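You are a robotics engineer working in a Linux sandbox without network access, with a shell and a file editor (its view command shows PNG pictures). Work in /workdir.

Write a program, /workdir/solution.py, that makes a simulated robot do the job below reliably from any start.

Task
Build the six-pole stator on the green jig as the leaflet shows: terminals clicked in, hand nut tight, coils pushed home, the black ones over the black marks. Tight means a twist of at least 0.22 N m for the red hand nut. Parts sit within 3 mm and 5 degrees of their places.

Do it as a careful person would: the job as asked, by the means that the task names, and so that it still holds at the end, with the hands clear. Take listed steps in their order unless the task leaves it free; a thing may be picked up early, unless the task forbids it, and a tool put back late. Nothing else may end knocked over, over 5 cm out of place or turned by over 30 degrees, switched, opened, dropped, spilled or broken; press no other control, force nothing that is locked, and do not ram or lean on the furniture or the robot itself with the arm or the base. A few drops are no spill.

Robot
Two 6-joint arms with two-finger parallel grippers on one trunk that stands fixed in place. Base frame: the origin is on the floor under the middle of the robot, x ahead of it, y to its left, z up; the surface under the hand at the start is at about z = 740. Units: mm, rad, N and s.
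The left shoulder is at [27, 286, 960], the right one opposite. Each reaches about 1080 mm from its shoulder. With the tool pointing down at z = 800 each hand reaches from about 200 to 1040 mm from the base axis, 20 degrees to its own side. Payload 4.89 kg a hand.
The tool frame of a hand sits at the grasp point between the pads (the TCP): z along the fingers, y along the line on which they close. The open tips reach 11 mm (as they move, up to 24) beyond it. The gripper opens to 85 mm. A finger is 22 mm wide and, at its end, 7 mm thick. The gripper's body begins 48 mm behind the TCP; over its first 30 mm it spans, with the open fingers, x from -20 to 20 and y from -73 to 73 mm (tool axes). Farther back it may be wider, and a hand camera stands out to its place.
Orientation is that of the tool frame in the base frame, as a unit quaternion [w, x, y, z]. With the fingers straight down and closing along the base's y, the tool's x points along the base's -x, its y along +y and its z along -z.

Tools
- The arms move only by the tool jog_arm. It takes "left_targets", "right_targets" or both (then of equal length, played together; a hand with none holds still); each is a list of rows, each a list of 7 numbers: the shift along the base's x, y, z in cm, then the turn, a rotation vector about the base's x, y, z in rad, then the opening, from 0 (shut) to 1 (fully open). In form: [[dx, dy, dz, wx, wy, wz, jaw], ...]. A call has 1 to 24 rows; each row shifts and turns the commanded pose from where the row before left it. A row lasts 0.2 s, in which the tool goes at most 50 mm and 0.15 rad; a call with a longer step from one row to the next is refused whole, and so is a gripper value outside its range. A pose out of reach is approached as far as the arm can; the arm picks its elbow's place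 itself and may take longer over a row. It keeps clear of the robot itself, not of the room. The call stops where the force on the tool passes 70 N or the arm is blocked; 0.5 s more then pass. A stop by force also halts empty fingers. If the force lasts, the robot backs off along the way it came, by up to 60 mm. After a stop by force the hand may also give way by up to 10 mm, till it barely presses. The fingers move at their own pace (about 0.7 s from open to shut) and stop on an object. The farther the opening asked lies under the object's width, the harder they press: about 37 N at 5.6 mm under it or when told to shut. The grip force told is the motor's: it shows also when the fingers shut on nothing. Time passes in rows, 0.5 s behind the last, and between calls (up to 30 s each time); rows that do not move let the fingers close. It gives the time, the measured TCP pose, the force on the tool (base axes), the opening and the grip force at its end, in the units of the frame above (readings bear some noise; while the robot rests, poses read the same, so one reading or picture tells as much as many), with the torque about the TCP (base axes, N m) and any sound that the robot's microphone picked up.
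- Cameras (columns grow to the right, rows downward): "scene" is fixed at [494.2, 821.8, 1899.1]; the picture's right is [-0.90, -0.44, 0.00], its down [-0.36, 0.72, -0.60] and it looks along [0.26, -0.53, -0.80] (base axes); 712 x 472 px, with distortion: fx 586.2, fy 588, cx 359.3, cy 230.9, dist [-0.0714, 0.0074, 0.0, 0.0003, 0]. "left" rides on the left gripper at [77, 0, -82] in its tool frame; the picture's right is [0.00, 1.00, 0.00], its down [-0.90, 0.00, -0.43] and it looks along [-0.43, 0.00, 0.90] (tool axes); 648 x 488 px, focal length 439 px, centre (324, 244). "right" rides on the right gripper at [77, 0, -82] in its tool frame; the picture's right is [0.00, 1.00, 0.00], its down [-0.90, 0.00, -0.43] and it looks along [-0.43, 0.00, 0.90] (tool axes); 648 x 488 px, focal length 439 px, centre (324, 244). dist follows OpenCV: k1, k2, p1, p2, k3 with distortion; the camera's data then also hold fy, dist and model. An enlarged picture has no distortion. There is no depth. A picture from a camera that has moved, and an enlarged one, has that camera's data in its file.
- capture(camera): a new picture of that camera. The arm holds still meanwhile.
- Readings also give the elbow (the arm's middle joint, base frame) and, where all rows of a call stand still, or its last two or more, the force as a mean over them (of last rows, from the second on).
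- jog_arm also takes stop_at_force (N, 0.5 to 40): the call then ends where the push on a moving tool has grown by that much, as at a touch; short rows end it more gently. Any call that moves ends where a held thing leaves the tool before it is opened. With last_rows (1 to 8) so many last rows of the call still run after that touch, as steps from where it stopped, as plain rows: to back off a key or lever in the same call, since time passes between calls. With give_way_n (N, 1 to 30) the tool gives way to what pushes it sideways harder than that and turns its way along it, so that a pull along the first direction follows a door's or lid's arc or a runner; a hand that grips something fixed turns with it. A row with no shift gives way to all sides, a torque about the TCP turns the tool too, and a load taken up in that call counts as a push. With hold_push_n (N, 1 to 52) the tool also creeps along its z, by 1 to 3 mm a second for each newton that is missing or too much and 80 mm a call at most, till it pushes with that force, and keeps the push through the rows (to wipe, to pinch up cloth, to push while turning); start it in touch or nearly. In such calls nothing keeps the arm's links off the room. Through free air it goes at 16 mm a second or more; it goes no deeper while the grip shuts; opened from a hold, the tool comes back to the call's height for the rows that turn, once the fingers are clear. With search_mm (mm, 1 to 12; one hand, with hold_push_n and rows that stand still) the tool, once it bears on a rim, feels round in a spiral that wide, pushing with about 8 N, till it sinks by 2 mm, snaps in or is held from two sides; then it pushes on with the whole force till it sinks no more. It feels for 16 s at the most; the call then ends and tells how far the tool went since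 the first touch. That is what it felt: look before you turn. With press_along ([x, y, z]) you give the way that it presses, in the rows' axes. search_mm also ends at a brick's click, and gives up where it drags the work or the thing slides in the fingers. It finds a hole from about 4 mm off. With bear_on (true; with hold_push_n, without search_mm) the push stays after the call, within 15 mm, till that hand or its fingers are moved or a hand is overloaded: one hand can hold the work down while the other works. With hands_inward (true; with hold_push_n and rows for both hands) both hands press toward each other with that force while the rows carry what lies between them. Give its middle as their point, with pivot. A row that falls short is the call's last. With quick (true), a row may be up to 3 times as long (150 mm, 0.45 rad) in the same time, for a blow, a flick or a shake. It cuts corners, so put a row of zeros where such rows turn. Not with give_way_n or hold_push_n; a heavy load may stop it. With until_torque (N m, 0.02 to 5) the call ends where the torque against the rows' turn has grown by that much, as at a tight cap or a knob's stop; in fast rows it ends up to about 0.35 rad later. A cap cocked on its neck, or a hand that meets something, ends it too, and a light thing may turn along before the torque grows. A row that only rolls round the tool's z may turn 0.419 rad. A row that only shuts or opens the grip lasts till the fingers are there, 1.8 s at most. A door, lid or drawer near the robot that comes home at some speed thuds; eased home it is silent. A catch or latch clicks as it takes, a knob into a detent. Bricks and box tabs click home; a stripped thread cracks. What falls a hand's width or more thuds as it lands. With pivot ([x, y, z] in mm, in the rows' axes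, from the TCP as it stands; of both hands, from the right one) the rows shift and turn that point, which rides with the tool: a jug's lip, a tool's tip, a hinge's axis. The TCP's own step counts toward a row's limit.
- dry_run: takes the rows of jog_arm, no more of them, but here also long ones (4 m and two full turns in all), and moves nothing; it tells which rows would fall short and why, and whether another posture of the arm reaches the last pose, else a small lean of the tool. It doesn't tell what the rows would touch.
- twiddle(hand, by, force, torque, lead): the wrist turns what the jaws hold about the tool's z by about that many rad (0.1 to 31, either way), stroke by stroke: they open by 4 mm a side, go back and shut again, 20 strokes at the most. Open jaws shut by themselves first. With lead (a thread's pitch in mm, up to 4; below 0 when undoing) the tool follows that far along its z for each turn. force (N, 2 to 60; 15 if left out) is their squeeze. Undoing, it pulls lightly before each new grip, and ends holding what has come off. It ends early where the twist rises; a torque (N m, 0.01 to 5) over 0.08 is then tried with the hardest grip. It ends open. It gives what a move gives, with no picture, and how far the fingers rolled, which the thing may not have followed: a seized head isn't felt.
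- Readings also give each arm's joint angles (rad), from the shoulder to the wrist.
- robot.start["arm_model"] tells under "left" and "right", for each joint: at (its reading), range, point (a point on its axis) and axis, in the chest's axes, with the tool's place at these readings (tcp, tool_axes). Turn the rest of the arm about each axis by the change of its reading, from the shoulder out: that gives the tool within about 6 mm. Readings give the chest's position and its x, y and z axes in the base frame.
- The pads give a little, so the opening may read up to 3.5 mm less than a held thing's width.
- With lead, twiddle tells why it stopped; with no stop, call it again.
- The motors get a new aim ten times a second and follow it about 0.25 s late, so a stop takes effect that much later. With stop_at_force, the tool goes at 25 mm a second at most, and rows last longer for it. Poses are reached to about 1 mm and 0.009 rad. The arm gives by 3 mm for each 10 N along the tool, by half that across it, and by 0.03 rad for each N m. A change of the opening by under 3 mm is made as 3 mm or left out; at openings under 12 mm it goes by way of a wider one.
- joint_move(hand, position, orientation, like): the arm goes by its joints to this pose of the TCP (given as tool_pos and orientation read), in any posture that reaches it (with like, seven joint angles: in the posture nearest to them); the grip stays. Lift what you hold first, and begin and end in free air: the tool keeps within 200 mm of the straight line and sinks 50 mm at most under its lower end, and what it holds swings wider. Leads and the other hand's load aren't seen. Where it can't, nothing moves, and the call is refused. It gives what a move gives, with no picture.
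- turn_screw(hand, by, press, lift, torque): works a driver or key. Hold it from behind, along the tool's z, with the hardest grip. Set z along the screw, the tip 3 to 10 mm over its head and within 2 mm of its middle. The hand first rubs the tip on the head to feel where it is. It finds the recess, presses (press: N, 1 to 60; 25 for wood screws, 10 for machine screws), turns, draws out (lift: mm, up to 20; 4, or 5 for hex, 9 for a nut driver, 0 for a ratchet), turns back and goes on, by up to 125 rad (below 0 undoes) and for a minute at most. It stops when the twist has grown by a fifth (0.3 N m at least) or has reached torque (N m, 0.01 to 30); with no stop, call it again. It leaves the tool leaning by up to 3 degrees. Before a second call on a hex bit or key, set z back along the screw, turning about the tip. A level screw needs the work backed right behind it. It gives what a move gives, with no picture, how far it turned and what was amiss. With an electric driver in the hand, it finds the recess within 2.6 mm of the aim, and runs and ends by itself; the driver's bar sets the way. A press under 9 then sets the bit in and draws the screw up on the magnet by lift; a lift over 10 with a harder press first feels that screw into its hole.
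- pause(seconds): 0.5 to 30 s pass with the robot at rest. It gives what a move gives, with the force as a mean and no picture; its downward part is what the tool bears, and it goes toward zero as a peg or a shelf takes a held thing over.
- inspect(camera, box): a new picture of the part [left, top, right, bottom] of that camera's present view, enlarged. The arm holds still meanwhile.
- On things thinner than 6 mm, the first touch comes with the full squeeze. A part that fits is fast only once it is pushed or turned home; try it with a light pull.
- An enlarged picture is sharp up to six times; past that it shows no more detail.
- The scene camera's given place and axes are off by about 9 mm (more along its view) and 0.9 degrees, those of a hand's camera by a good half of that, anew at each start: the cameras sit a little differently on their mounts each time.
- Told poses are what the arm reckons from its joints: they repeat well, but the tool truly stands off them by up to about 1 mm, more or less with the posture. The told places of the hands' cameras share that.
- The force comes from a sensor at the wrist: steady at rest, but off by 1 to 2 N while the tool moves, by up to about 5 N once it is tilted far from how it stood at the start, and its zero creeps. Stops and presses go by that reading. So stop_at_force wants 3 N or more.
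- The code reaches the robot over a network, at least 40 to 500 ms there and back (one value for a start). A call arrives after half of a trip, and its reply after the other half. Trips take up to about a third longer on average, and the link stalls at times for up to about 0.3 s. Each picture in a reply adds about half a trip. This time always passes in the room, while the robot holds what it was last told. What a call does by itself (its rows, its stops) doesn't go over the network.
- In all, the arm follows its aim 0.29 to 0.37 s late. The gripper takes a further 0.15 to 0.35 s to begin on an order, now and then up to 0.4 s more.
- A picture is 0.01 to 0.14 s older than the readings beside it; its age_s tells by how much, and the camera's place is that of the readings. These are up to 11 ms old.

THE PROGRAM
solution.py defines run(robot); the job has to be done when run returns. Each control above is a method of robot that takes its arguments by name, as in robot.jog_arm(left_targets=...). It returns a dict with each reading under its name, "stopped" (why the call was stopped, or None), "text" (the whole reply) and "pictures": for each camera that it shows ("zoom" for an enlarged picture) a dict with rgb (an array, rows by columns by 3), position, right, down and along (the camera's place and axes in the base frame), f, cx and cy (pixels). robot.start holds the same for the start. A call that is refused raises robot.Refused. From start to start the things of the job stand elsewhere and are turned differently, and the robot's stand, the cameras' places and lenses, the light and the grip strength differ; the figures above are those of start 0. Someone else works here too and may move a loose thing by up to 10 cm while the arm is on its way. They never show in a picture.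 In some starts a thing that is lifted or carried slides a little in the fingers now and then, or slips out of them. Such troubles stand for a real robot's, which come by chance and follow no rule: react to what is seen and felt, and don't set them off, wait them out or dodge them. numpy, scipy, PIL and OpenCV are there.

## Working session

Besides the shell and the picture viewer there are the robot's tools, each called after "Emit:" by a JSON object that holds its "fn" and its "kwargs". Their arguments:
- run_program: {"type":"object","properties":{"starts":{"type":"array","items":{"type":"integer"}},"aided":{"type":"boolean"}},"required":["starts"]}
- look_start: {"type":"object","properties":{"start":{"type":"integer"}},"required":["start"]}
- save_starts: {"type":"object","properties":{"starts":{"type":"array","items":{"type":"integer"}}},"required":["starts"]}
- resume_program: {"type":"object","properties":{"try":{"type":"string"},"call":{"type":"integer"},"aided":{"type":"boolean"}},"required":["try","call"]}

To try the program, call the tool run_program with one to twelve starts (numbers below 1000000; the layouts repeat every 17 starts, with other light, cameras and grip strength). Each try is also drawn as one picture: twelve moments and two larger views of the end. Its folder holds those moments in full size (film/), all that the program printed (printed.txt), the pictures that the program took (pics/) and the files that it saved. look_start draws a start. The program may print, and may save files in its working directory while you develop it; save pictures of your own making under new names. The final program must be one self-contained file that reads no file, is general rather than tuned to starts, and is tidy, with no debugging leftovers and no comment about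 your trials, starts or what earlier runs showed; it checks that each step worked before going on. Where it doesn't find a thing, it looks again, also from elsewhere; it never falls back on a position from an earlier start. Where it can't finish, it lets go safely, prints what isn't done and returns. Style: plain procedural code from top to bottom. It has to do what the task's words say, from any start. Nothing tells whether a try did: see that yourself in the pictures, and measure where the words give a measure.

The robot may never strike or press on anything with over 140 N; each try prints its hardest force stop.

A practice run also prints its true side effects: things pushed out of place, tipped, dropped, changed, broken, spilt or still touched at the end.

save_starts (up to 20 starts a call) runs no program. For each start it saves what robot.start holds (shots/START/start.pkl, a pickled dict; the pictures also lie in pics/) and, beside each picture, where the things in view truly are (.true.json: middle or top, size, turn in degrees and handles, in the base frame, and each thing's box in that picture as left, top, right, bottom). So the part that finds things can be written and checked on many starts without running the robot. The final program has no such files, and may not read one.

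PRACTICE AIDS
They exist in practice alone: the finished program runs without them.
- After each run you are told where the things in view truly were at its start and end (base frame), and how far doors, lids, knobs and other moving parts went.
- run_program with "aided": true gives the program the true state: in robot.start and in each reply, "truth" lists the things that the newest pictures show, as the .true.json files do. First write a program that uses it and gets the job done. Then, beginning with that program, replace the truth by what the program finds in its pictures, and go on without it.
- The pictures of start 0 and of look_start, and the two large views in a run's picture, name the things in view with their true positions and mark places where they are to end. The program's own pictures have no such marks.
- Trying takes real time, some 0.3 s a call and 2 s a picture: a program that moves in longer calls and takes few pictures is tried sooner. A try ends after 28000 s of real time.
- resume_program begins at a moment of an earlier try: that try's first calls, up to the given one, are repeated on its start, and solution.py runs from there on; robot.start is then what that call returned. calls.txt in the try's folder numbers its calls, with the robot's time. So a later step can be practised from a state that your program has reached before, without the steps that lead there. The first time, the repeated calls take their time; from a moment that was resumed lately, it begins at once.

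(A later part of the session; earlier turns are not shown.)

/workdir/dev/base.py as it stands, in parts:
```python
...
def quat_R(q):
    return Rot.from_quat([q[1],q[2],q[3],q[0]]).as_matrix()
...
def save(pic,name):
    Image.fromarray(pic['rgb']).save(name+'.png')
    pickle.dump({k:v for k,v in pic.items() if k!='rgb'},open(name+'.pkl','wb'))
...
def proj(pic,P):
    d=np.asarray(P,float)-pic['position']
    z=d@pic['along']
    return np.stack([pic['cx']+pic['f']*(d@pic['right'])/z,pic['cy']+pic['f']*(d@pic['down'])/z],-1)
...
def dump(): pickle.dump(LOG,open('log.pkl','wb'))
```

View /tmp/a.png

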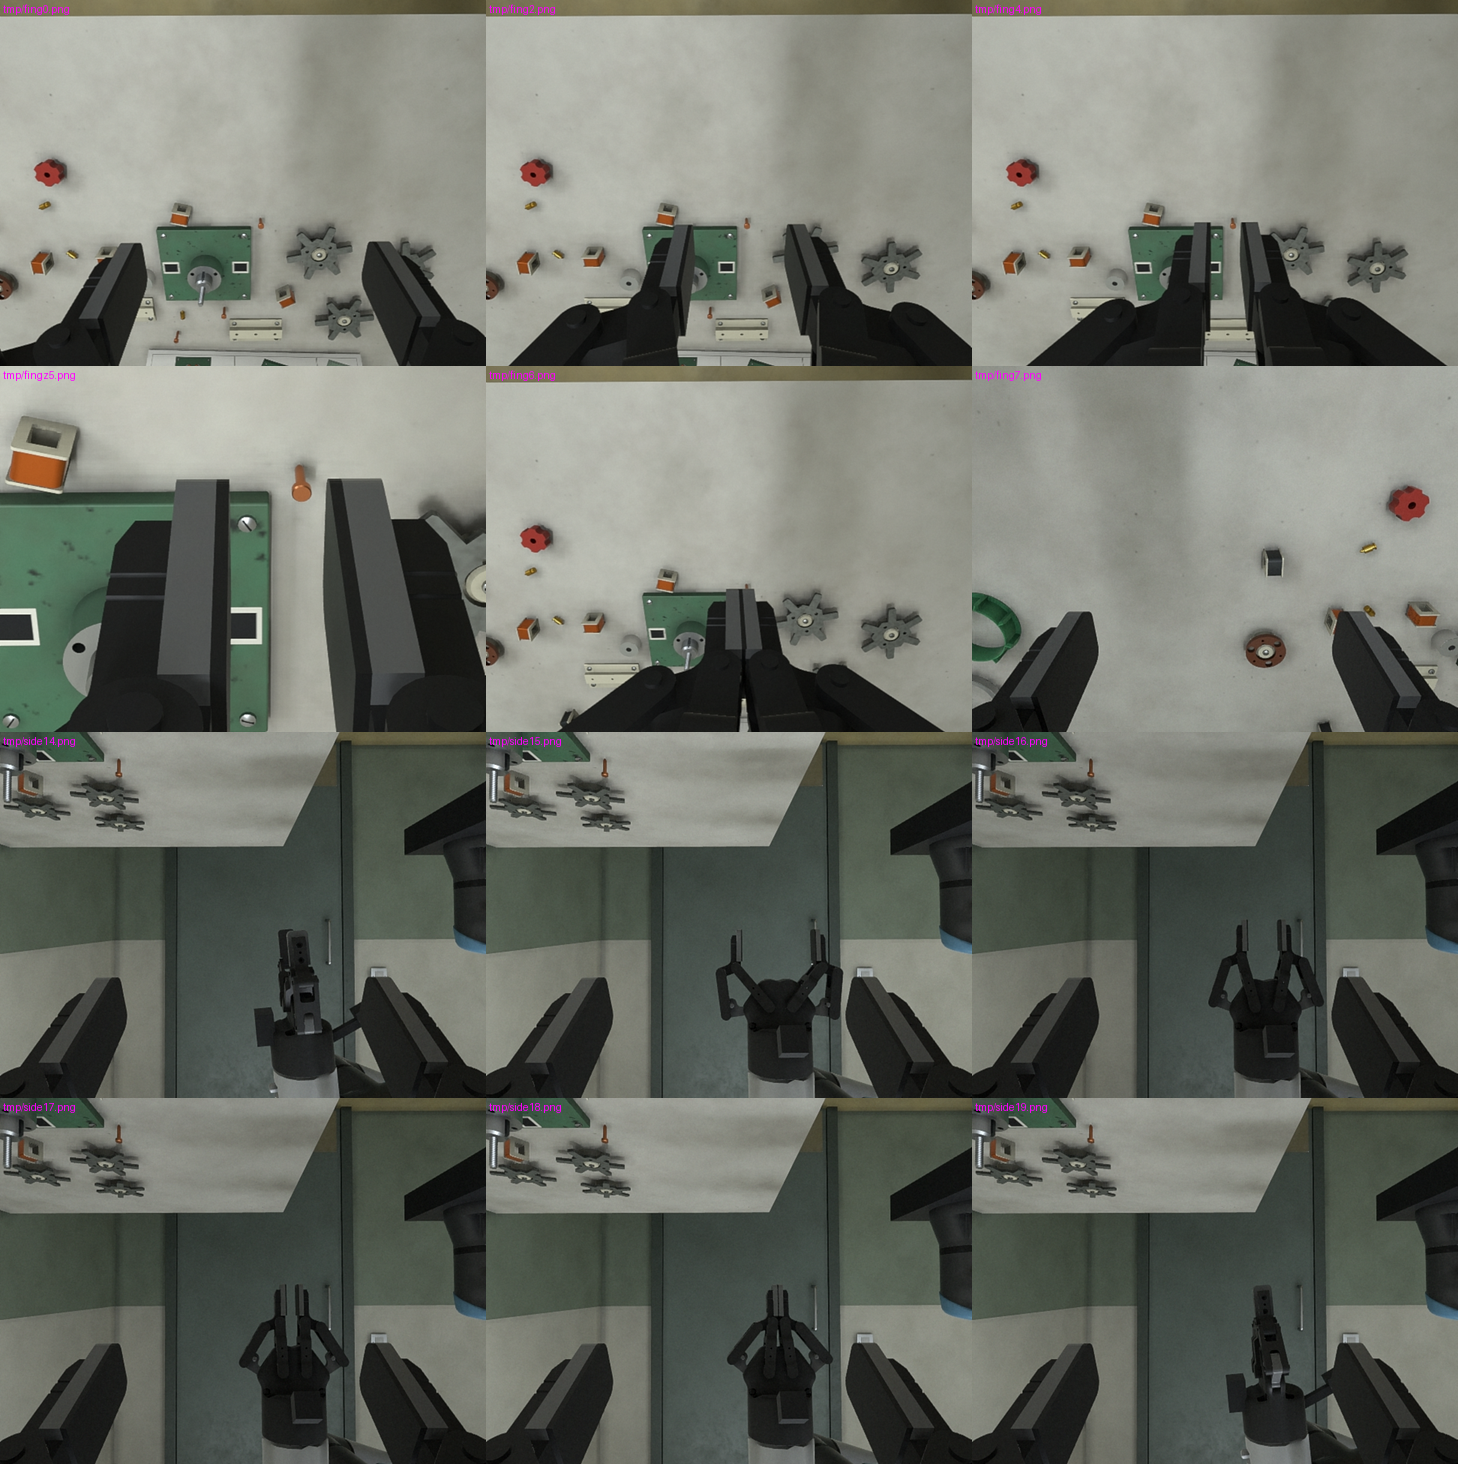

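```bash
mkdir -p /workdir/src && cd /workdir && cat > src/a_geom.py <<'E'
import math

import cv2
import numpy as np
from scipy.optimize import least_squares
from scipy.spatial.transform import Rotation

# ----------------------------------------------------------------------------
# Poses are 4 x 4 matrices; lengths are in mm, angles in rad.
# ----------------------------------------------------------------------------

X, Y, Z = np.eye(3)
DOWN = np.diag([-1.0, 1.0, -1.0])
DEG = math.pi / 180


def unit(v):
    v = np.asarray(v, float)
    return v / np.maximum(np.linalg.norm(v, axis=-1, keepdims=True), 1e-12)


def turn(vector):
    return Rotation.from_rotvec(vector).as_matrix()


def turn_of(R):
    return Rotation.from_matrix(R).as_rotvec()


def turn_between(a, b):
    """The smallest rotation that takes direction a to direction b."""
    axis = np.cross(a, b)
    if np.linalg.norm(axis) < 1e-6 and a @ b < 0:
        return turn(math.pi * unit(np.cross(a, X if abs(a[0]) < 0.7 else Y)))
    return turn(unit(axis) * math.atan2(np.linalg.norm(axis), a @ b))


def pose(p=(0, 0, 0), R=None):
    T = np.eye(4)
    T[:3, 3] = p
    if R is not None:
        T[:3, :3] = R
    return T


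def spin(angle):
    return pose(R=turn(angle * Z))


def inverse(T):
    return pose(-T[:3, :3].T @ T[:3, 3], T[:3, :3].T)


def place(T, points):
    return np.asarray(points, float) @ T[:3, :3].T + T[:3, 3]


def shifted(T, by):
    return pose(T[:3, 3] + by, T[:3, :3])


def gap(A, B):
    """Distance and angle between two poses."""
    return np.linalg.norm(A[:3, 3] - B[:3, 3]), np.linalg.norm(turn_of(A[:3, :3].T @ B[:3, :3]))


def wrap(angle, period=2 * math.pi):
    return (angle + period / 2) % period - period / 2


def heading(angle):
    return np.array([math.cos(angle), math.sin(angle), 0.0])


# ----------------------------------------------------------------------------
# Shapes. A shape holds points on its edges, for matching with pictures, and
# slabs (outlines with a thickness), for hidden lines and clearances.
# ----------------------------------------------------------------------------

GRID = 0.25


def circle(radius, at=(0, 0)):
    a = np.linspace(0, 2 * math.pi, 48 if radius > 6 else 32, endpoint=False)
    return np.c_[at[0] + radius * np.cos(a), at[1] + radius * np.sin(a)]


def rectangle(x0, x1, y0, y1):
    return np.array([[x0, y0], [x1, y0], [x1, y1], [x0, y1]], float)


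def turned(outline, angle):
    return np.asarray(outline, float) @ turn(angle * Z)[:2, :2].T


def edge_points(a, b, side1, side2, spacing=1.0):
    """Rows of point, tangent and the two faces' normals along the edges from a to b."""
    rows = []
    for p, q, n1, n2 in zip(a, b, side1, side2):
        count = max(1, round(np.linalg.norm(q - p) / spacing))
        along = (np.arange(count)[:, None] + 0.5) / count
        rows.append(np.c_[p + along * (q - p), np.tile(np.r_[unit(q - p), n1, n2], (count, 1))])
    return np.vstack(rows)


def skin(rings, ends=(-1, 1), spacing=1.0):
    """Edges of the surface through (outline, z) rings; ends are the end faces' normals, 0 for none."""
    rings = [np.c_[outline, np.full(len(outline), z)] for outline, z in rings]
    faces = [unit(np.cross(np.roll(a + b, -1, 0) - a - b, b - a)) for a, b in zip(rings, rings[1:])]
    sides = [np.tile(ends[0] * Z, (len(rings[0]), 1))] + faces + [np.tile(ends[1] * Z, (len(rings[0]), 1))]
    rows = [edge_points(ring, np.roll(ring, -1, 0), sides[k], sides[k + 1], spacing)
            for k, ring in enumerate(rings) if sides[k].any() and sides[k + 1].any()]
    rows += [edge_points(a, b, np.roll(face, 1, 0), face, spacing)
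             for a, b, face in zip(rings, rings[1:], faces) if abs(a[0, 2] - b[0, 2]) > 0.7]
    return np.vstack(rows)


def slab(outline, z0, z1, holes=()):
    """A solid as a map of the distance from its outline, between two heights."""
    corner = outline.min(0) - 12
    mask = np.zeros(np.ceil((outline.max(0) + 12 - corner) / GRID).astype(int)[::-1], np.uint8)
    for value, line in [(1, outline)] + [(0, hole) for hole in holes]:
        cv2.fillPoly(mask, [np.round((line - corner) / GRID * 16).astype(np.int32)], value, shift=4)
    distance = (cv2.distanceTransform(1 - mask, cv2.DIST_L2, 5) - cv2.distanceTransform(mask, cv2.DIST_L2, 5)) * GRID
    return dict(map=distance, corner=corner, low=np.r_[outline.min(0), z0], high=np.r_[outline.max(0), z1],
                frame=np.eye(4))


def prism(outline, z0, z1, holes=(), spacing=1.0):
    edges = [skin([(outline, z0), (outline, z1)], spacing=spacing)]
    edges += [skin([(hole[::-1], z0), (hole[::-1], z1)], spacing=min(spacing, 1.0)) for hole in holes]
    return dict(edges=np.vstack(edges), slabs=[slab(outline, z0, z1, holes)])


def lathe(profile, spacing=1.0):
    """A turned part from its (radius, z) profile, bottom to top."""
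    unit_circle = circle(max(r for r, _ in profile)) / max(r for r, _ in profile)
    slabs = [slab(circle(min(r0, r1)), z0, z1) for (r0, z0), (r1, z1) in zip(profile, profile[1:]) if z1 > z0]
    return dict(edges=skin([(r * unit_circle, z) for r, z in profile], spacing=spacing), slabs=slabs)


def marking(outline, z, spacing=1.0):
    ring = np.c_[outline, np.full(len(outline), z)]
    up = np.tile(Z, (len(ring), 1))
    return dict(edges=edge_points(ring, np.roll(ring, -1, 0), up, up, spacing), slabs=[])


def moved(shape, T):
    edges = (shape["edges"].reshape(-1, 4, 3) @ T[:3, :3].T).reshape(-1, 12)
    edges[:, :3] += T[:3, 3]
    return dict(edges=edges, slabs=[dict(s, frame=T @ s["frame"]) for s in shape["slabs"]])


def joined(*shapes):
    return dict(edges=np.vstack([s["edges"] for s in shapes]), slabs=[b for s in shapes for b in s["slabs"]])


def outline_distance(block, points):
    """Distance of points, in the slab's frame, from its outline; below zero inside."""
    cell = np.round((points[..., :2] - block["corner"]) / GRID).astype(int)
    inside = np.clip(cell, 0, np.array(block["map"].shape[::-1]) - 1)
    return block["map"][inside[..., 1], inside[..., 0]] + GRID * np.linalg.norm(cell - inside, axis=-1)


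def clearance(slabs, points):
    """The least distance of the points from the slabs; below zero if one lies inside."""
    least = 99.0
    for block in slabs:
        local = place(inverse(block["frame"]), points)
        local = local[np.all((local > block["low"] - 25) & (local < block["high"] + 25), axis=1)]
        if len(local):
            across = outline_distance(block, local)
            along = np.maximum(block["low"][2] - local[:, 2], local[:, 2] - block["high"][2])
            outside = np.hypot(np.maximum(across, 0), np.maximum(along, 0))
            least = min(least, (outside + np.minimum(np.maximum(across, along), 0)).min())
    return least


def hidden(slabs, points, eye, margin=0.0):
    """Which points have a slab between them and the eye."""
    covered = np.zeros(len(points), bool)
    for block in slabs:
        back = inverse(block["frame"])
        start = place(back, points)
        ray = place(back, eye) - start
        ray[np.abs(ray) < 1e-9] = 1e-9
        a, b = (block["low"] - margin - start) / ray, (block["high"] + margin - start) / ray
        enter, leave = np.maximum(np.minimum(a, b).max(1), 0), np.minimum(np.maximum(a, b).min(1), 1)
        cut = np.flatnonzero((leave > enter) & ~covered)
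        if len(cut):
            steps = enter[cut, None] + (leave - enter)[cut, None] * np.linspace(0.01, 0.99, 16)
            probes = start[cut, None] + steps[..., None] * ray[cut, None]
            covered[cut] = (outline_distance(block, probes) < margin - 0.3).any(1)
    return covered
E
cat > src/c_fit.py <<'E'


# ----------------------------------------------------------------------------
# Matching shapes with pictures. A view is a picture with its camera's pose.
# ----------------------------------------------------------------------------

def project(view, points):
    """Pixel positions and depths of points."""
    local = place(inverse(view["T"]), points)
    depth = np.maximum(local[..., 2], 1.0)
    return view["f"] * local[..., :2] / depth[..., None] + view["centre"], depth


def point_at(view, pixel, height):
    """Where the ray through a pixel meets a level plane."""
    ray = view["T"][:3, :3] @ np.r_[(np.asarray(pixel) - view["centre"]) / view["f"], 1.0]
    return view["T"][:3, 3] + ray * (height - view["T"][2, 3]) / min(ray[2], -1e-3)


def in_frame(view, pixels, border=3):
    size = np.array(view["rgb"].shape[1::-1])
    return np.all((pixels > border) & (pixels < size - 1 - border), axis=-1)


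def visible_edges(view, shape, T, cover=()):
    """Points and tangents, in the shape's frame, of the edges that the view shows."""
    eye = place(inverse(T), view["T"][:3, 3])
    points, tangents, side1, side2 = shape["edges"].reshape(-1, 4, 3).transpose(1, 0, 2)
    rays = unit(eye - points)
    face1, face2 = (rays * side1).sum(1), (rays * side2).sum(1)
    bend = (side1 * side2).sum(1)
    crease = (bend < 0.85) | (bend > 0.99999)
    keep = (face1 * face2 < 0) | (crease & (face1 > 0) & (face2 > 0))
    keep &= np.abs((rays * tangents).sum(1)) < 0.95
    keep &= in_frame(view, project(view, place(T, points))[0])
    keep = np.flatnonzero(keep)
    lifted = points[keep] + 0.25 * unit(side1 + side2)[keep] + 0.3 * rays[keep]
    keep = keep[~hidden(shape["slabs"], lifted, eye)]
    world = place(T, points[keep])
    keep = keep[~(hidden(view["fingers"], world, view["T"][:3, 3], 0.9) | hidden(cover, world, view["T"][:3, 3], 0.5))]
    return points[keep], tangents[keep]


def edge_normals(view, T, points, tangents):
    pixels, depth = project(view, place(T, points))
    along = unit(project(view, place(T, points + 0.1 * tangents))[0] - pixels)
    return pixels, np.c_[-along[:, 1], along[:, 0]], depth


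def smooth_image(view):
    if "smooth" not in view:
        view["smooth"] = cv2.GaussianBlur(view["rgb"].astype(np.float32), (0, 0), 0.7)
    return view["smooth"]


def edge_offsets(view, pixels, normals, reach):
    """How far along each normal the likeliest edge lies, in pixels, and how sure it is (0 to 1)."""
    steps = np.arange(-math.ceil(reach) - 2, math.ceil(reach) + 2.1, 0.5)
    profile = 0
    for aside in (-1.5, 0.0, 1.5):
        spots = (pixels + aside * normals[:, ::-1] * [1, -1])[:, None] + steps[:, None] * normals[:, None]
        profile = profile + cv2.remap(smooth_image(view), spots.astype(np.float32), None, cv2.INTER_CUBIC,
                                      borderMode=cv2.BORDER_REPLICATE) / 3
    slope = np.linalg.norm(profile[:, 3:] - profile[:, :-3], axis=2) / 1.5
    middle = slope[:, 1:-1]
    at = (steps[3:] + steps[:-3])[1:-1] / 2
    peak = (middle >= slope[:, :-2]) & (middle > slope[:, 2:])
    merit = peak * np.sqrt(middle) * np.exp(-(at / reach) ** 2)
    best, row = merit.argmax(1), np.arange(len(pixels))
    before, here, after = slope[row, best], slope[row, best + 1], slope[row, best + 2]
    fraction = np.clip(0.5 * (before - after) / np.minimum(before - 2 * here + after, -1e-6), -0.5, 0.5)
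    return at[best] + 0.5 * fraction, peak[row, best] * np.clip((here - 2.0) / 6.0, 0, 1)


def fit(views, shape, start, spread, reach=(2.0, 1.2, 0.7, 0.4, 0.3), cover=(), axes=None):
    """Pulls the shape's edges onto those in the views.

    spread tells how far the pose may leave start: three shifts and three turns, along axes.
    Returns the pose and the share of the visible edges that were found.
    """
    T, axes = start.copy(), np.eye(3) if axes is None else axes
    stiffness = np.diag(1 / np.asarray(spread, float) ** 2)
    share = 0.0
    for width in reach:
        marks = []
        for view in views:
            points, tangents = visible_edges(view, shape, T, cover)
            if len(points) < 8:
                continue
            pixels, normals, depth = edge_normals(view, T, points, tangents)
            pixel_reach = max(1.6, width * view["f"] / np.median(depth))
            offsets, sure = edge_offsets(view, pixels, normals, pixel_reach)
            marks.append((view, points, normals, pixels + offsets[:, None] * normals, sure, pixel_reach))
        if not marks:
            return start, 0.0
        for _ in range(4):
            away = np.r_[(T[:3, 3] - start[:3, 3]) @ axes, turn_of(T[:3, :3] @ start[:3, :3].T) @ axes]
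            left, right, found = stiffness.copy(), -stiffness @ away, []
            for view, points, normals, targets, sure, pixel_reach in marks:
                world = place(T, points)
                pixels, depth = project(view, world)
                miss = ((targets - pixels) * normals).sum(1)
                slant = -((pixels - view["centre"]) * normals).sum(1)
                pull = (np.c_[view["f"] * normals, slant] / depth[:, None]) @ view["T"][:3, :3].T
                rows = np.c_[pull @ axes, np.cross(world - T[:3, 3], pull) @ axes]
                scale = max(0.5, 0.35 * pixel_reach)
                weight = 0.15 * sure / (1 + (miss / scale) ** 2) ** 2 / scale ** 2
                left += rows.T @ (rows * weight[:, None])
                right += rows.T @ (weight * miss)
                found.append((sure > 0.15) & (np.abs(miss) < np.maximum(0.9, 0.2 * view["f"] / depth)))
            step = np.linalg.solve(left, right)
            T = pose(T[:3, 3] + axes @ step[:3], turn(axes @ step[3:]) @ T[:3, :3])
        share = np.concatenate(found).mean()
    return T, share


def edge_maps(view, scale):
    """For eight directions, how clearly an edge runs through each pixel of the shrunk picture."""
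    if ("maps", scale) not in view:
        small = cv2.resize(view["rgb"].astype(np.float32), None, fx=scale, fy=scale, interpolation=cv2.INTER_AREA)
        small = cv2.GaussianBlur(small, (0, 0), 0.6)
        dx, dy = cv2.Sobel(small, -1, 1, 0) / 8, cv2.Sobel(small, -1, 0, 1) / 8
        xx, xy, yy = (dx * dx).sum(2), (dx * dy).sum(2), (dy * dy).sum(2)
        strength = np.sqrt(xx + yy)
        strength = np.maximum(strength - 2.0, 0) / (strength + 6.0)
        direction = np.arctan2(2 * xy, xx - yy)
        view["maps", scale] = [cv2.GaussianBlur(strength * (np.cos(direction - k * math.pi / 4) * 0.5 + 0.5) ** 4,
                                                (0, 0), 0.6).astype(np.float32) for k in range(8)]
    return view["maps", scale]


def seek(view, shape, guesses, span, grain=0.6, cover=(), plane=Z):
    """Slides each guessed pose over the picture by up to span; returns (score, pose), best first."""
    depth = project(view, guesses[0][:3, 3])[1]
    scale = min(1.0, round(depth / view["f"] / grain, 2))
    maps = edge_maps(view, scale)
    room = math.ceil(span * view["f"] / depth * scale)
    padded = [cv2.copyMakeBorder(m, *[room + 1] * 4, cv2.BORDER_CONSTANT, value=0) for m in maps]
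    results = []
    for T in guesses:
        points, tangents = visible_edges(view, shape, T, cover)
        if len(points) < 12:
            continue
        pick = np.linspace(0, len(points) - 1, min(len(points), 400)).astype(int)
        pixels, normals, _ = edge_normals(view, T, points[pick], tangents[pick])
        cells = np.round((pixels + 0.5) * scale + 0.5).astype(int)
        kinds = np.round(np.arctan2(normals[:, 1], normals[:, 0]) * 8 / math.pi).astype(int) % 8
        total = sum(padded[k][v:v + 2 * room + 1, u:u + 2 * room + 1] for (u, v), k in zip(cells, kinds))
        v, u = np.unravel_index(total.argmax(), total.shape)
        pixel = project(view, T[:3, 3])[0] + np.array([u - room, v - room]) / scale
        ray = view["T"][:3, :3] @ np.r_[(pixel - view["centre"]) / view["f"], 1.0]
        at = view["T"][:3, 3] + ray * ((T[:3, 3] - view["T"][:3, 3]) @ plane) / (ray @ plane)
        results.append((total[v, u] / (len(cells) + 10), pose(at, T[:3, :3])))
    return sorted(results, key=lambda result: -result[0])
E
cat > dev/meas.py <<'E'
import sys,pickle,json
exec(open('/workdir/src/a_geom.py').read()); exec(open('/workdir/src/c_fit.py').read())
from PIL import Image
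def mkview(p,rgb=None):
    R=np.array([p['right'],p['down'],p['along']],float).T; R=Rotation.from_matrix(R).as_matrix()
    return dict(rgb=p['rgb'] if rgb is None else rgb,f=p['f'],centre=np.array([p['cx'],p['cy']])-0.5,T=pose(p['position'],R),fingers=[])
def loadz(path): return mkview(pickle.load(open(path+'.pkl','rb')),np.array(Image.open(path+'.png')))
def overlay(view,items,k=1,cover=()):
    im=cv2.resize(np.ascontiguousarray(view['rgb']),None,fx=k,fy=k,interpolation=cv2.INTER_CUBIC)
    for shape,T in items:
        P,_=visible_edges(view,shape,T,cover)
        for u,v in (project(view,place(T,P))[0]+0.5)*k-0.5: cv2.circle(im,(int(u*16),int(v*16)),12,(255,0,255),-1,cv2.LINE_AA,4)
    return im
def grid(ims,out,cols=2,scale=1):
    if scale!=1: ims=[cv2.resize(i,None,fx=scale,fy=scale,interpolation=cv2.INTER_AREA) for i in ims]
    h=max(i.shape[0] for i in ims);w=max(i.shape[1] for i in ims)
    W=np.zeros((h*((len(ims)+cols-1)//cols),w*cols,3),np.uint8)
    for n,i in enumerate(ims): W[n//cols*h:n//cols*h+i.shape[0],n%cols*w:n%cols*w+i.shape[1]]=i
    Image.fromarray(W).save(out)
def dimfit(build,dims,free,views,Ts,reaches=(1.0,0.6,0.4,0.3,0.25),spread=(9,9,9,.05,.05,.1)):
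    """joint fit of dimensions and one pose for each view"""
    from scipy.spatial import cKDTree
    dims=dict(dims); Ts=list(Ts)
    for w in reaches:
        sh=build(**dims); eps=0.01; D=[]
        for k in free:
            for e in (eps,-eps):
                e2=build(**dict(dims,**{k:dims[k]+e}))['edges']
                if len(e2)==len(sh['edges']): break
            else: e2=sh['edges']; print('count',k)
            D.append((e2[:,:3]-sh['edges'][:,:3])/e)
        D=np.array(D); tree=cKDTree(sh['edges'][:,:3]); H=np.eye(len(free))/1.0**2; g=np.zeros(len(free)); sh_=[]
        for i,v in enumerate(views):
            T,s=fit([v],sh,Ts[i],spread,(w*1.5,w,w)); Ts[i]=T; sh_.append(round(s,2))
            P,tg=visible_edges(v,sh,T); idx=tree.query(P)[1]
            px,n,dep=edge_normals(v,T,P,tg); pr=max(1.6,w*v['f']/np.median(dep)); off,sure=edge_offsets(v,px,n,pr)
            pull=(np.c_[v['f']*n,-((px-v['centre'])*n).sum(1)]/dep[:,None])@v['T'][:3,:3].T
            A=np.c_[pull,np.cross(place(T,P)-T[:3,3],pull)]; B=np.einsum('knj,nj->nk',D[:,idx]@T[:3,:3].T,pull)
            wt=sure/(1+(off/(0.5*pr))**2)**2
            AA=A.T@(A*wt[:,None])+np.diag(1/np.array(spread)**2); AB=A.T@(B*wt[:,None]); K=np.linalg.solve(AA,AB)
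            H+=B.T@(B*wt[:,None])-AB.T@K; g+=B.T@(wt*off)-K.T@(A.T@(wt*off))
        d=np.linalg.solve(H,g)
        for k,x in zip(free,d): dims[k]+=x
    sd=np.sqrt(np.diag(np.linalg.inv(H)))
    print(sh_); print('  '.join(f'{k}={dims[k]:.2f}({s:.2f})' for k,s in zip(free,sd)))
    return dims,Ts
E
cat > dev/m_jig.py <<'E'
from meas import *
def jig(half=75,zb=-27,m0=42.5,m1=69.5,mw=11.6,i0=45.3,i1=66.7,iw=8.7,rp=26,rh=20.6,hr=3,rm=12.6,rt=10.6,zc=15.5,zt=17.7,rs=3.8,rs2=2.9,zs=51.7,zs0=50.5,kw=1.8,kr=15.5,kz=14):
    parts=[]
    for s in (1,-1):
        parts+=[marking(s*rectangle(m0,m1,-mw,mw),zb),marking(s*rectangle(i0,i1,-iw,iw),zb)]
    parts.append(lathe([(rp,zb),(rp,0)]))
    parts.append(lathe([(rm,0),(rm,zc),(rt,zt)]))
    parts.append(lathe([(rs,zt),(rs,zs0),(rs2,zs)]))
    parts.append(prism(rectangle(-kw,kw,-kr,-12),0,kz))
    parts+=[marking(circle(hr,rh*heading(a*DEG)),0) for a in (90,210,330)]
    return joined(*parts)
if __name__=='__main__':
    import inspect
    dims={k:v.default for k,v in inspect.signature(jig).parameters.items()}
    L=pickle.load(open('/workdir/runs/005_start0/log.pkl','rb'))
    views=[mkview(list(d['pictures'].values())[0]) for d in L if d['tag']=='jigz']+[loadz('/workdir/runs/004_start0/'+n) for n in('jig_top','jig_top2','jig_s0','jig_s1','jig_s2')]
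    sh=jig(); Ts=[]
    for v in views:
        T0=pose((820,100,782),turn(-math.pi/2*Z))
        sc,T=seek(v,sh,[T0],15)[0]; T,s=fit([v],sh,T,(9,9,9,.03,.03,.03),(3,2,1.2,.7,.4)); Ts.append(T)
    dims,Ts=dimfit(jig,dims,[k for k in dims if k not in('half','m1')],views,Ts)
    pickle.dump(dims,open('/tmp/jigdims.pkl','wb'))
    sh=jig(**dims)
    grid([overlay(views[i],[(sh,Ts[i])]) for i in (3,-4,-3,-1)],'/tmp/a.png')
E
cd dev; time python3 m_jig.py
```

```text
[np.float64(0.97), np.float64(0.94), np.float64(0.94), np.float64(0.95), np.float64(0.95), np.float64(0.87), np.float64(0.94), np.float64(0.97), np.float64(0.93), np.float64(0.95), np.float64(0.91), np.float64(0.94), np.float64(0.96), np.float64(0.94), np.float64(0.95), np.float64(0.92), np.float64(0.91), np.float64(0.94), np.float64(0.89), np.float64(0.9), np.float64(0.94), np.float64(0.94), np.float64(0.98), np.float64(0.97), np.float64(0.9), np.float64(0.88), np.float64(0.81)]
zb=-26.87(0.02)  m0=42.50(0.01)  mw=11.77(0.01)  i0=45.34(0.01)  i1=66.66(0.02)  iw=8.16(0.01)  rp=26.09(0.01)  rh=20.58(0.01)  hr=3.12(0.01)  rm=13.20(0.01)  rt=10.89(0.01)  zc=16.46(0.02)  zt=19.09(0.02)  rs=3.83(0.01)  rs2=2.91(0.01)  zs=52.04(0.03)  zs0=50.08(0.08)  kw=1.94(0.01)  kr=15.72(0.02)  kz=14.98(0.05)
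real	0m44.954s
user	0m36.982s
sys	0m3.751s
```

View /tmp/a.png

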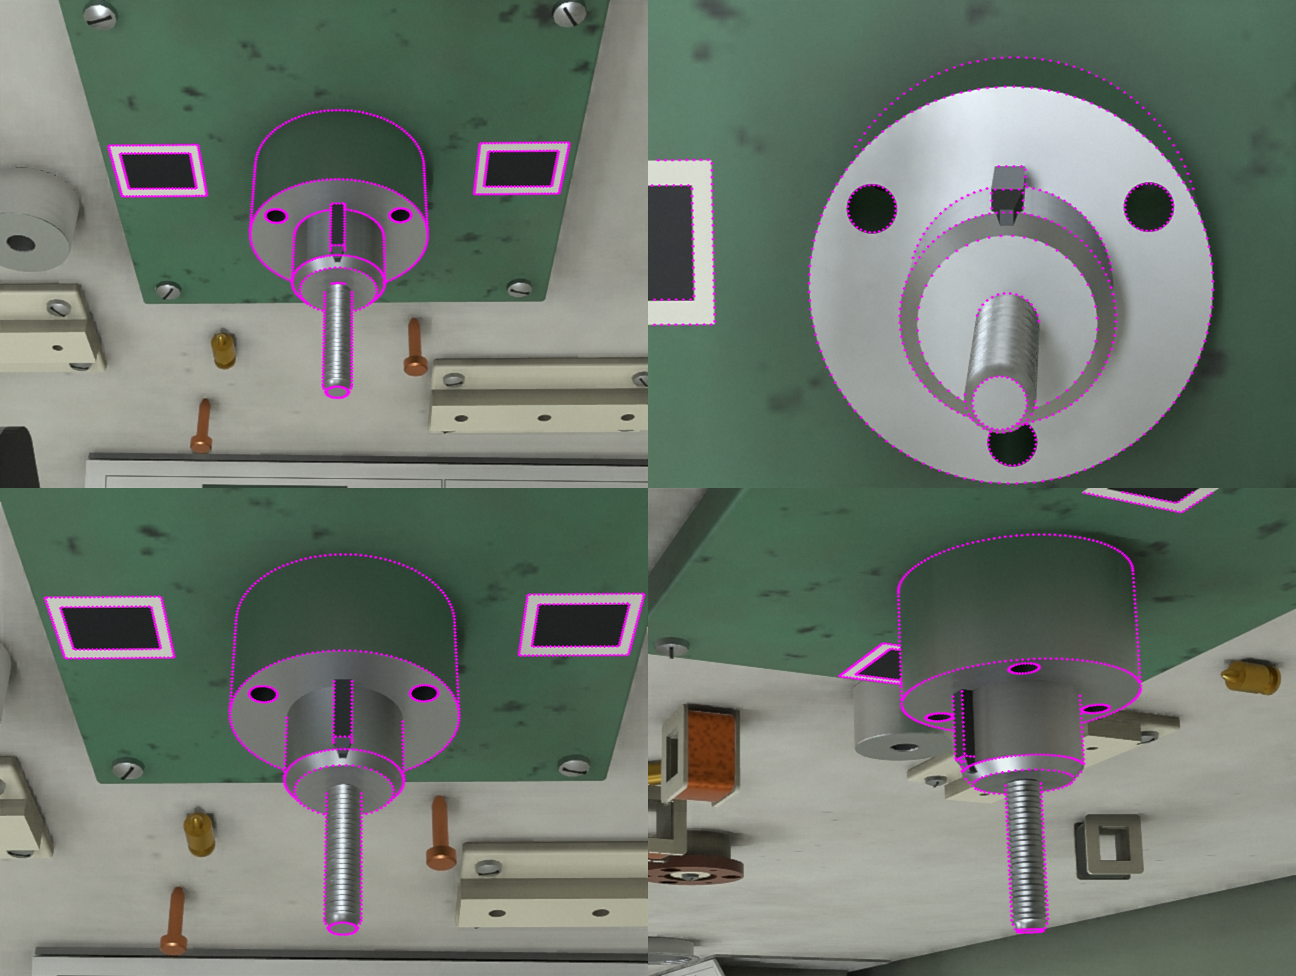

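```bash
cd /workdir/dev; cat > m_he.py <<'E'
from m_jig import *
from base import quat_R
dims=pickle.load(open('/tmp/jigdims.pkl','rb')); sh=jig(**dims)
L=pickle.load(open('/workdir/runs/005_start0/log.pkl','rb'))
out=[]
for d in L:
    if d['tag'] in('jig','jigz','step'):
        v=mkview(list(d['pictures'].values())[0]); T0=pose((820,100,782),turn(-math.pi/2*Z))
        sc,T=seek(v,sh,[T0],15)[0]; T,s=fit([v],sh,T,(9,9,9,.03,.03,.03),(3,2,1.2,.7,.4,.3)); h=d['hand']
        out.append(dict(tag=d['tag'],h=h,cam=v['T'],CJ=inverse(v['T'])@T,tool=pose(d['last'][h+'_tool_pos'],quat_R(d['last'][h+'_orientation'])),cmd=pose(d['cmd']['p'],d['cmd']['R']),q=d['last'][h+'_joint angles']))
pickle.dump(out,open('/tmp/he.pkl','wb'))
E
python3 m_he.py; cat > m_he2.py <<'E'
from meas import *
np.set_printoptions(precision=2,suppress=True,linewidth=150)
out=pickle.load(open('/tmp/he.pkl','rb'))
MOUNT=pose((77,0,-82),np.array([[0,1,0],[-.9023,0,-.431],[-.431,0,.9023]]).T)
P6=lambda x:pose(x[:3],turn(x[3:6]))
J0=pose((820,100,782),turn(-math.pi/2*Z))
for h in ('left','right'):
  for src in('cam','tool'):
    O=[o for o in out if o['h']==h and o['tag']=='jigz']
    def est(o,x):
        C=o['cam'] if src=='cam' else o['tool']@MOUNT
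        CJ=o['CJ'].copy(); CJ[:3,3]*=x[12]
        return C@P6(x[:6])@CJ
    def res(x):
        J=J0@P6(x[6:12]); r=[]
        for o in O: T=est(o,x); r+=[*(T[:3,3]-J[:3,3]),*(150*turn_of(T[:3,:3]@J[:3,:3].T))]
        return np.array(r)
    s=least_squares(res,np.r_[np.zeros(12),1]); r=s.fun.reshape(-1,6)
    print(h,src,'he',s.x[:3],s.x[3:6]/DEG,'J',(J0@P6(s.x[6:12]))[:3,3],s.x[9:12]/DEG,'scale %.4f'%s.x[12],'rms',r.std(0))
    if src=='cam' and h=='left':
        print(r)
        for o,o2 in zip([o for o in out if o['h']==h and o['tag']=='jig'],O): print(est(o,s.x)[:3,3]-est(o2,s.x)[:3,3],end='')
        print()
        St=[o for o in out if o['tag']=='step']; J=J0@P6(s.x[6:12]); t0=None
        for o in St:
            CJ=o['CJ'].copy(); CJ[:3,3]*=s.x[12]
            t=np.array([(J@inverse(CJ)@inverse(P6(s.x[:6]))@inverse(MOUNT))[:3,3],(o['cam']@inverse(MOUNT))[:3,3],o['tool'][:3,3],o['cmd'][:3,3]])
            if t0 is None: t0=t
            print('vision',(t-t0)[0],'cam',(t-t0)[1],'tool',(t-t0)[2],'cmd',(t-t0)[3])
E
python3 m_he2.py
```

```text
left cam he [ -4.38  -1.8  -10.6 ] [-0.59 -0.    0.4 ] J [820.88 100.77 780.89] [ 0.02 -0.05 -0.08] scale 1.0293 rms [0.08 0.13 0.18 0.07 0.07 0.1 ]
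[[ 0.08 -0.16 -0.05 -0.09  0.03  0.02]
 [ 0.05  0.22 -0.24  0.05  0.09 -0.01]
 [ 0.06 -0.17  0.07  0.04 -0.07 -0.07]
 [-0.07 -0.08  0.12  0.08 -0.13 -0.28]
 [-0.03  0.24  0.08  0.07  0.01  0.02]
 [-0.01 -0.07  0.2  -0.07  0.04  0.07]
 [ 0.05 -0.08  0.33 -0.09  0.02  0.1 ]
 [-0.1   0.02 -0.16 -0.05  0.02  0.03]
 [ 0.1   0.05 -0.17 -0.   -0.   -0.09]
 [-0.05  0.03  0.03  0.06 -0.1   0.01]
 [ 0.01 -0.21 -0.38  0.11 -0.03  0.  ]
 [-0.09  0.12 -0.15 -0.06 -0.02  0.11]
 [ 0.04  0.07  0.03 -0.11  0.13  0.15]
 [ 0.06  0.01  0.06  0.01  0.04  0.02]
 [ 0.08 -0.06  0.18  0.01  0.01 -0.01]
 [-0.17  0.07  0.05  0.04 -0.06 -0.08]]
[-0.08  0.11  0.29][-0.05 -0.01  0.09][-0.07 -0.01  0.02][-0.17 -0.03  0.13][-0.13 -0.08  0.32][-0.04 -0.04 -0.  ][0.01 0.   0.08][-0.06 -0.02  0.15][0.02 0.03 0.11][ 0.02 -0.03 -0.07][-0.01  0.01  0.02][ 0.01  0.01 -0.04][ 0.01 -0.08  0.11][-0.01  0.02  0.14][-0.12  0.03  0.27][-0.01 -0.02 -0.02]
vision [0. 0. 0.] cam [0. 0. 0.] tool [0. 0. 0.] cmd [0. 0. 0.]
vision [ 0.    0.01 -0.  ] cam [ 0.    0.01 -0.  ] tool [0. 0. 0.] cmd [0.3 0.  0. ]
vision [0.93 0.46 0.05] cam [ 1.08  0.61 -0.22] tool [0.7 0.6 0.2] cmd [0.6 0.  0. ]
vision [0.92 0.45 0.01] cam [ 1.08  0.61 -0.22] tool [0.7 0.5 0.2] cmd [0.3 0.  0. ]
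vision [ 0.03 -0.01  0.04] cam [ 0.19  0.13 -0.11] tool [-0.3  0.   0.2] cmd [0. 0. 0.]
vision [0.03 0.   0.05] cam [ 0.19  0.13 -0.11] tool [-0.3  0.   0.2] cmd [-0.3  0.   0. ]
vision [ 0.02 -0.01  0.05] cam [ 0.19  0.13 -0.11] tool [-0.3  0.   0.2] cmd [-0.3  0.3  0. ]
vision [0.03 0.   0.05] cam [ 0.19  0.13 -0.11] tool [-0.3  0.   0.2] cmd [-0.3  0.6  0. ]
vision [-0.37  0.93  0.09] cam [-0.21  1.14  0.09] tool [-0.5  1.1  0.4] cmd [-0.3  0.9  0. ]
vision [-0.38  0.93  0.07] cam [-0.21  1.14  0.09] tool [-0.5  1.1  0.4] cmd [-0.3  0.6  0. ]
vision [0.05 0.05 0.1 ] cam [ 0.29  0.11 -0.01] tool [0.  0.1 0.2] cmd [-0.3  0.3  0. ]
vision [0.05 0.03 0.09] cam [ 0.28  0.11 -0.02] tool [0.  0.1 0.2] cmd [-0.3  0.   0. ]
vision [0.05 0.04 0.07] cam [ 0.28  0.11 -0.12] tool [0.  0.1 0.2] cmd [-0.3  0.  -0.3]
vision [0.05 0.04 0.08] cam [ 0.28  0.11 -0.12] tool [0.  0.1 0.2] cmd [-0.3  0.  -0.6]
vision [ 0.08  0.05 -0.88] cam [ 0.28  0.   -0.92] tool [ 0.   0.1 -0.8] cmd [-0.3  0.  -0.9]
vision [0.1  0.03 0.17] cam [0.09 0.19 0.09] tool [-0.1  0.   0.3] cmd [-0.3  0.  -0.6]
vision [0.1  0.03 0.16] cam [0.09 0.19 0.09] tool [-0.1  0.   0.3] cmd [-0.3  0.  -0.3]
vision [0.11 0.03 0.17] cam [0.09 0.19 0.09] tool [-0.1  0.   0.3] cmd [-0.3  0.   0. ]
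left tool he [ -4.57  -1.93 -10.39] [-0.56  0.05  0.3 ] J [820.07  99.88 780.02] [-0.03 -0.07  0.01] scale 1.0305 rms [0.2  0.1  0.14 0.09 0.13 0.17]
right cam he [-0.46  1.34 -1.07] [0.24 0.09 0.02] J [821.34  99.58 781.02] [ 0.01 -0.05  0.08] scale 1.0303 rms [0.04 0.05 0.11 0.03 0.05 0.05]
right tool he [ 0.01  0.93 -0.26] [0.26 0.02 0.12] J [819.67  99.96 780.76] [-0.05 -0.01 -0.05] scale 1.0289 rms [0.13 0.15 0.1  0.13 0.12 0.16]
```

```bash
cd /workdir/dev; cat > m_parts.py <<'E'
from meas import *
import inspect
np.set_printoptions(precision=2,suppress=True,linewidth=150)
P6=lambda x:pose(x[:3],turn(np.array(x[3:6])*DEG))
HE={'left':P6([-4.45,-1.85,-10.5,-.58,0,.38]),'right':P6([-.3,1.2,-.8,.25,.06,.05])}
def bore(r,kw,kr):
    a0=math.asin(kw/r); a=np.linspace(-math.pi/2+a0,1.5*math.pi-a0,46)
    return np.vstack([np.c_[r*np.cos(a),r*np.sin(a)],[[-kw,-kr],[kw,-kr]]])
def pack(tip=53,hub=28,pw=6,cl=3,cw=4.5,rb=14,kw=2.5,kr=16.8,rh=21.2,hr=3.1,t=5):
    one=np.array([[hub,-pw],[tip-cl,-pw],[tip,-cw],[tip,cw],[tip-cl,pw],[hub,pw],[hub,hub*math.tan(30*DEG)]])
    return prism(np.vstack([turned(one,k*60*DEG) for k in range(6)]),0,t,[bore(rb,kw,kr)]+[circle(hr,rh*heading(a*DEG)) for a in(90,210,330)])
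def plate(R=27.5,rb=13.8,kw=2.4,kr=16.6,rh=21.2,hr=5.2,rt=21.2,tr=2,t=6):
    return prism(circle(R),0,t,[bore(rb,kw,kr)]+[circle(hr,rh*heading(a*DEG)) for a in(90,210,330)]+[circle(tr,rt*heading(a*DEG)) for a in(30,150,270)])
def rivet(r0=1.3,z1=3,r1=2.4,z2=20,r2=4.5,z3=23.3,r3=3.9,z4=24):
    return lathe([(r0,0),(r1,z1),(r1,z2),(r2,z2),(r2,z3),(r3,z4)],.5)
def term(r0=.8,z1=1.8,r1=1.8,z2=5,r2=4.5,z3=14,r3=3,z4=17,r4=4.5,z5=18.7):
    return lathe([(r0,0),(r1,z1),(r1,z2),(r2,z2),(r2,z3),(r3,z3),(r3,z4),(r4,z4),(r4,z5)],.5)
def collar(R=16,r=4.6,t=20): return prism(circle(R),0,t,[circle(r)])
def nut(R=18,r=4.1,t=14,c=21,cr=6.3):
    a=math.acos((R*R+c*c-cr*cr)/(2*R*c)); b=math.acos((cr*cr+c*c-R*R)/(2*cr*c))
    one=np.vstack([[R*heading(x)[:2] for x in np.linspace(-(30*DEG-a),30*DEG-a,5)],[(c*heading(30*DEG)-cr*heading(30*DEG-x))[:2] for x in np.linspace(-b,b,9)[1:-1][::-1]*-1][::-1]])
    return prism(np.vstack([turned(one,k*60*DEG) for k in range(6)]),0,t,[circle(r)])
def rounded(w,h,r):
    return np.array([[sx*(w-r)+r*math.cos(a),sy*(h-r)+r*math.sin(a)] for k,(sx,sy) in enumerate([(1,1),(-1,1),(-1,-1),(1,-1)]) for a in (np.linspace(0,90,5)+90*k)*DEG])
def coil(L=10,ft=1.5,w=13.5,h=14.5,r=1.5,ww=7.3,wh=8.8,cw=12.5,ch=13.5,cr=4):
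    win=[rectangle(-ww,ww,-wh,wh)]
    s=joined(prism(rounded(w,h,r),-L,-L+ft,win),prism(rounded(w,h,r),L-ft,L,win),dict(edges=skin([(rounded(cw,ch,cr),-L+ft),(rounded(cw,ch,cr),L-ft)],(1,-1)),slabs=[slab(rounded(cw,ch,cr),-L+ft,L-ft)]))
    return moved(s,pose(R=np.array([Y,Z,X]).T))
D='/workdir/runs/004_start0/'
def V(n,h):
    v=loadz(D+n); v['T']=v['T']@HE[h]; return v
jobs=[(pack,[('pack_top','left'),('pack_top2','left'),('pack_s','left')],(790.8,285.8,754.5),-78,['tip']),
(plate,[('plate_top','right'),('plate_s','right')],(855,-260,754.5),-75,[]),
(rivet,[('rivet_s','left')],(732.8,189.8,740.5),0,['z4']),
(term,[('term_top','right')],None,0,[]),
(collar,[('collar_s','right')],(847,-7,740.5),0,[]),
(nut,[('nut_top','right'),('nut_s','right')],(645,-114,746),171,[]),
(coil,[('coil_top','right'),('coil_s','right')],(795,-59,755),180,[])]
ims=[]
if __name__=='__main__':
  for f,vs,p,yaw,fixed in jobs:
    dims={k:v.default for k,v in inspect.signature(f).parameters.items()}
    views=[V(*a) for a in vs]; sh=f(**dims)
    if p is None: G=[pose((706,-144,745),turn(a*DEG*Z)@turn(math.pi/2*Y))@pose((0,0,-9.5)) for a in range(0,360,5)]
    else: G=[pose(p,turn((yaw+a)*DEG*Z)) for a in ([0] if f is not nut else range(0,60,3))]
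    Ts=[]
    for v in views:
        sc,T=seek(v,sh,G,5,.3)[0]; T,s=fit([v],sh,T,(3,3,.3,.01,.01,.05)); Ts.append(T)
    print(f.__name__)
    dims,Ts=dimfit(f,dims,[k for k in dims if k not in fixed],views,Ts,spread=(3,3,3,.003,.003,.05) if fixed==['tip'] else (1,1,.003,.001,.001,.05))
    print([(T[:3,3],round(math.atan2(T[1,0],T[0,0])/DEG,1)) for T in Ts])
    ims+=[overlay(v,[(f(**dims),T)]) for v,T in list(zip(views,Ts))[-1:]]
  L=pickle.load(open('/workdir/runs/005_start0/log.pkl','rb'))
  MOUNT=pose((77,0,-82),np.array([[0,1,0],[-.9023,0,-.431],[-.431,0,.9023]]).T)
  for d in L:
    if d['tag']=='fingz':
        v=mkview(list(d['pictures'].values())[0]); h=d['hand']; v['T']=MOUNT@HE[h]; w=d['last'][h+'_opening']/2
        ims.append(overlay(v,[(joined(prism(rectangle(-11,11,w,w+7),-13.2,24.3),prism(rectangle(-11,11,-w-7,-w),-13.2,24.3)),np.eye(4))]))
  grid(ims,'/tmp/a.png',3,.8)
E
python3 m_parts.py 2>&1 | sed 's/np.float64//g'
```

```text
pack
[(0.88), (0.93), (0.94)]
hub=28.03(0.02)  pw=6.04(0.01)  cl=2.51(0.10)  cw=4.50(0.04)  rb=13.92(0.01)  kw=2.45(0.03)  kr=16.75(0.05)  rh=21.18(0.02)  hr=3.03(0.01)  t=4.58(0.02)
[(array([790.85, 285.9 , 754.6 ]), -78.1), (array([790.87, 285.92, 754.61]), -78.0), (array([791.33, 285.9 , 754.65]), -78.0)]
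plate
[(0.94), (0.96)]
R=27.57(0.01)  rb=13.87(0.01)  kw=2.47(0.03)  kr=16.65(0.06)  rh=21.09(0.02)  hr=5.24(0.01)  rt=21.39(0.02)  tr=2.02(0.01)  t=6.00(0.02)
[(array([ 856.64, -260.27,  755.31]), -74.9), (array([ 855.28, -260.32,  755.32]), -74.9)]
rivet
[(0.95)]
r0=1.35(0.05)  z1=2.99(0.16)  r1=2.50(0.01)  z2=19.94(0.04)  r2=4.71(0.02)  z3=23.37(0.03)  r3=4.10(0.02)
[(array([733.35, 190.25, 740.55]), 0.0)]
term
[(0.98)]
r0=0.79(0.07)  z1=1.76(0.13)  r1=1.76(0.03)  z2=4.96(0.03)  r2=4.38(0.01)  z3=14.04(0.03)  r3=2.98(0.03)  z4=17.02(0.03)  r4=4.42(0.04)  z5=19.00(0.03)
[(array([ 710.47, -152.3 ,  745.03]), -59.8)]
collar
[(0.89)]
R=15.93(0.01)  r=4.75(0.02)  t=19.96(0.04)
[(array([848.93,  -7.37, 740.48]), -0.1)]
nut
[(0.34), (0.37)]
R=18.25(0.02)  r=4.10(0.02)  t=14.09(0.07)  c=22.63(0.20)  cr=7.72(0.19)
[(array([ 646.64, -113.64,  746.  ]), 171.3), (array([ 647.88, -114.15,  746.04]), 171.4)]
coil
[(0.99), (0.97)]
L=10.04(0.01)  ft=1.60(0.01)  w=13.42(0.01)  h=14.52(0.01)  r=1.96(0.06)  ww=7.36(0.01)  wh=8.48(0.02)  cw=12.40(0.02)  ch=13.63(0.03)  cr=4.70(0.10)
[(array([796.18, -58.92, 754.97]), -179.5), (array([795.81, -59.07, 755.08]), -179.5)]
```

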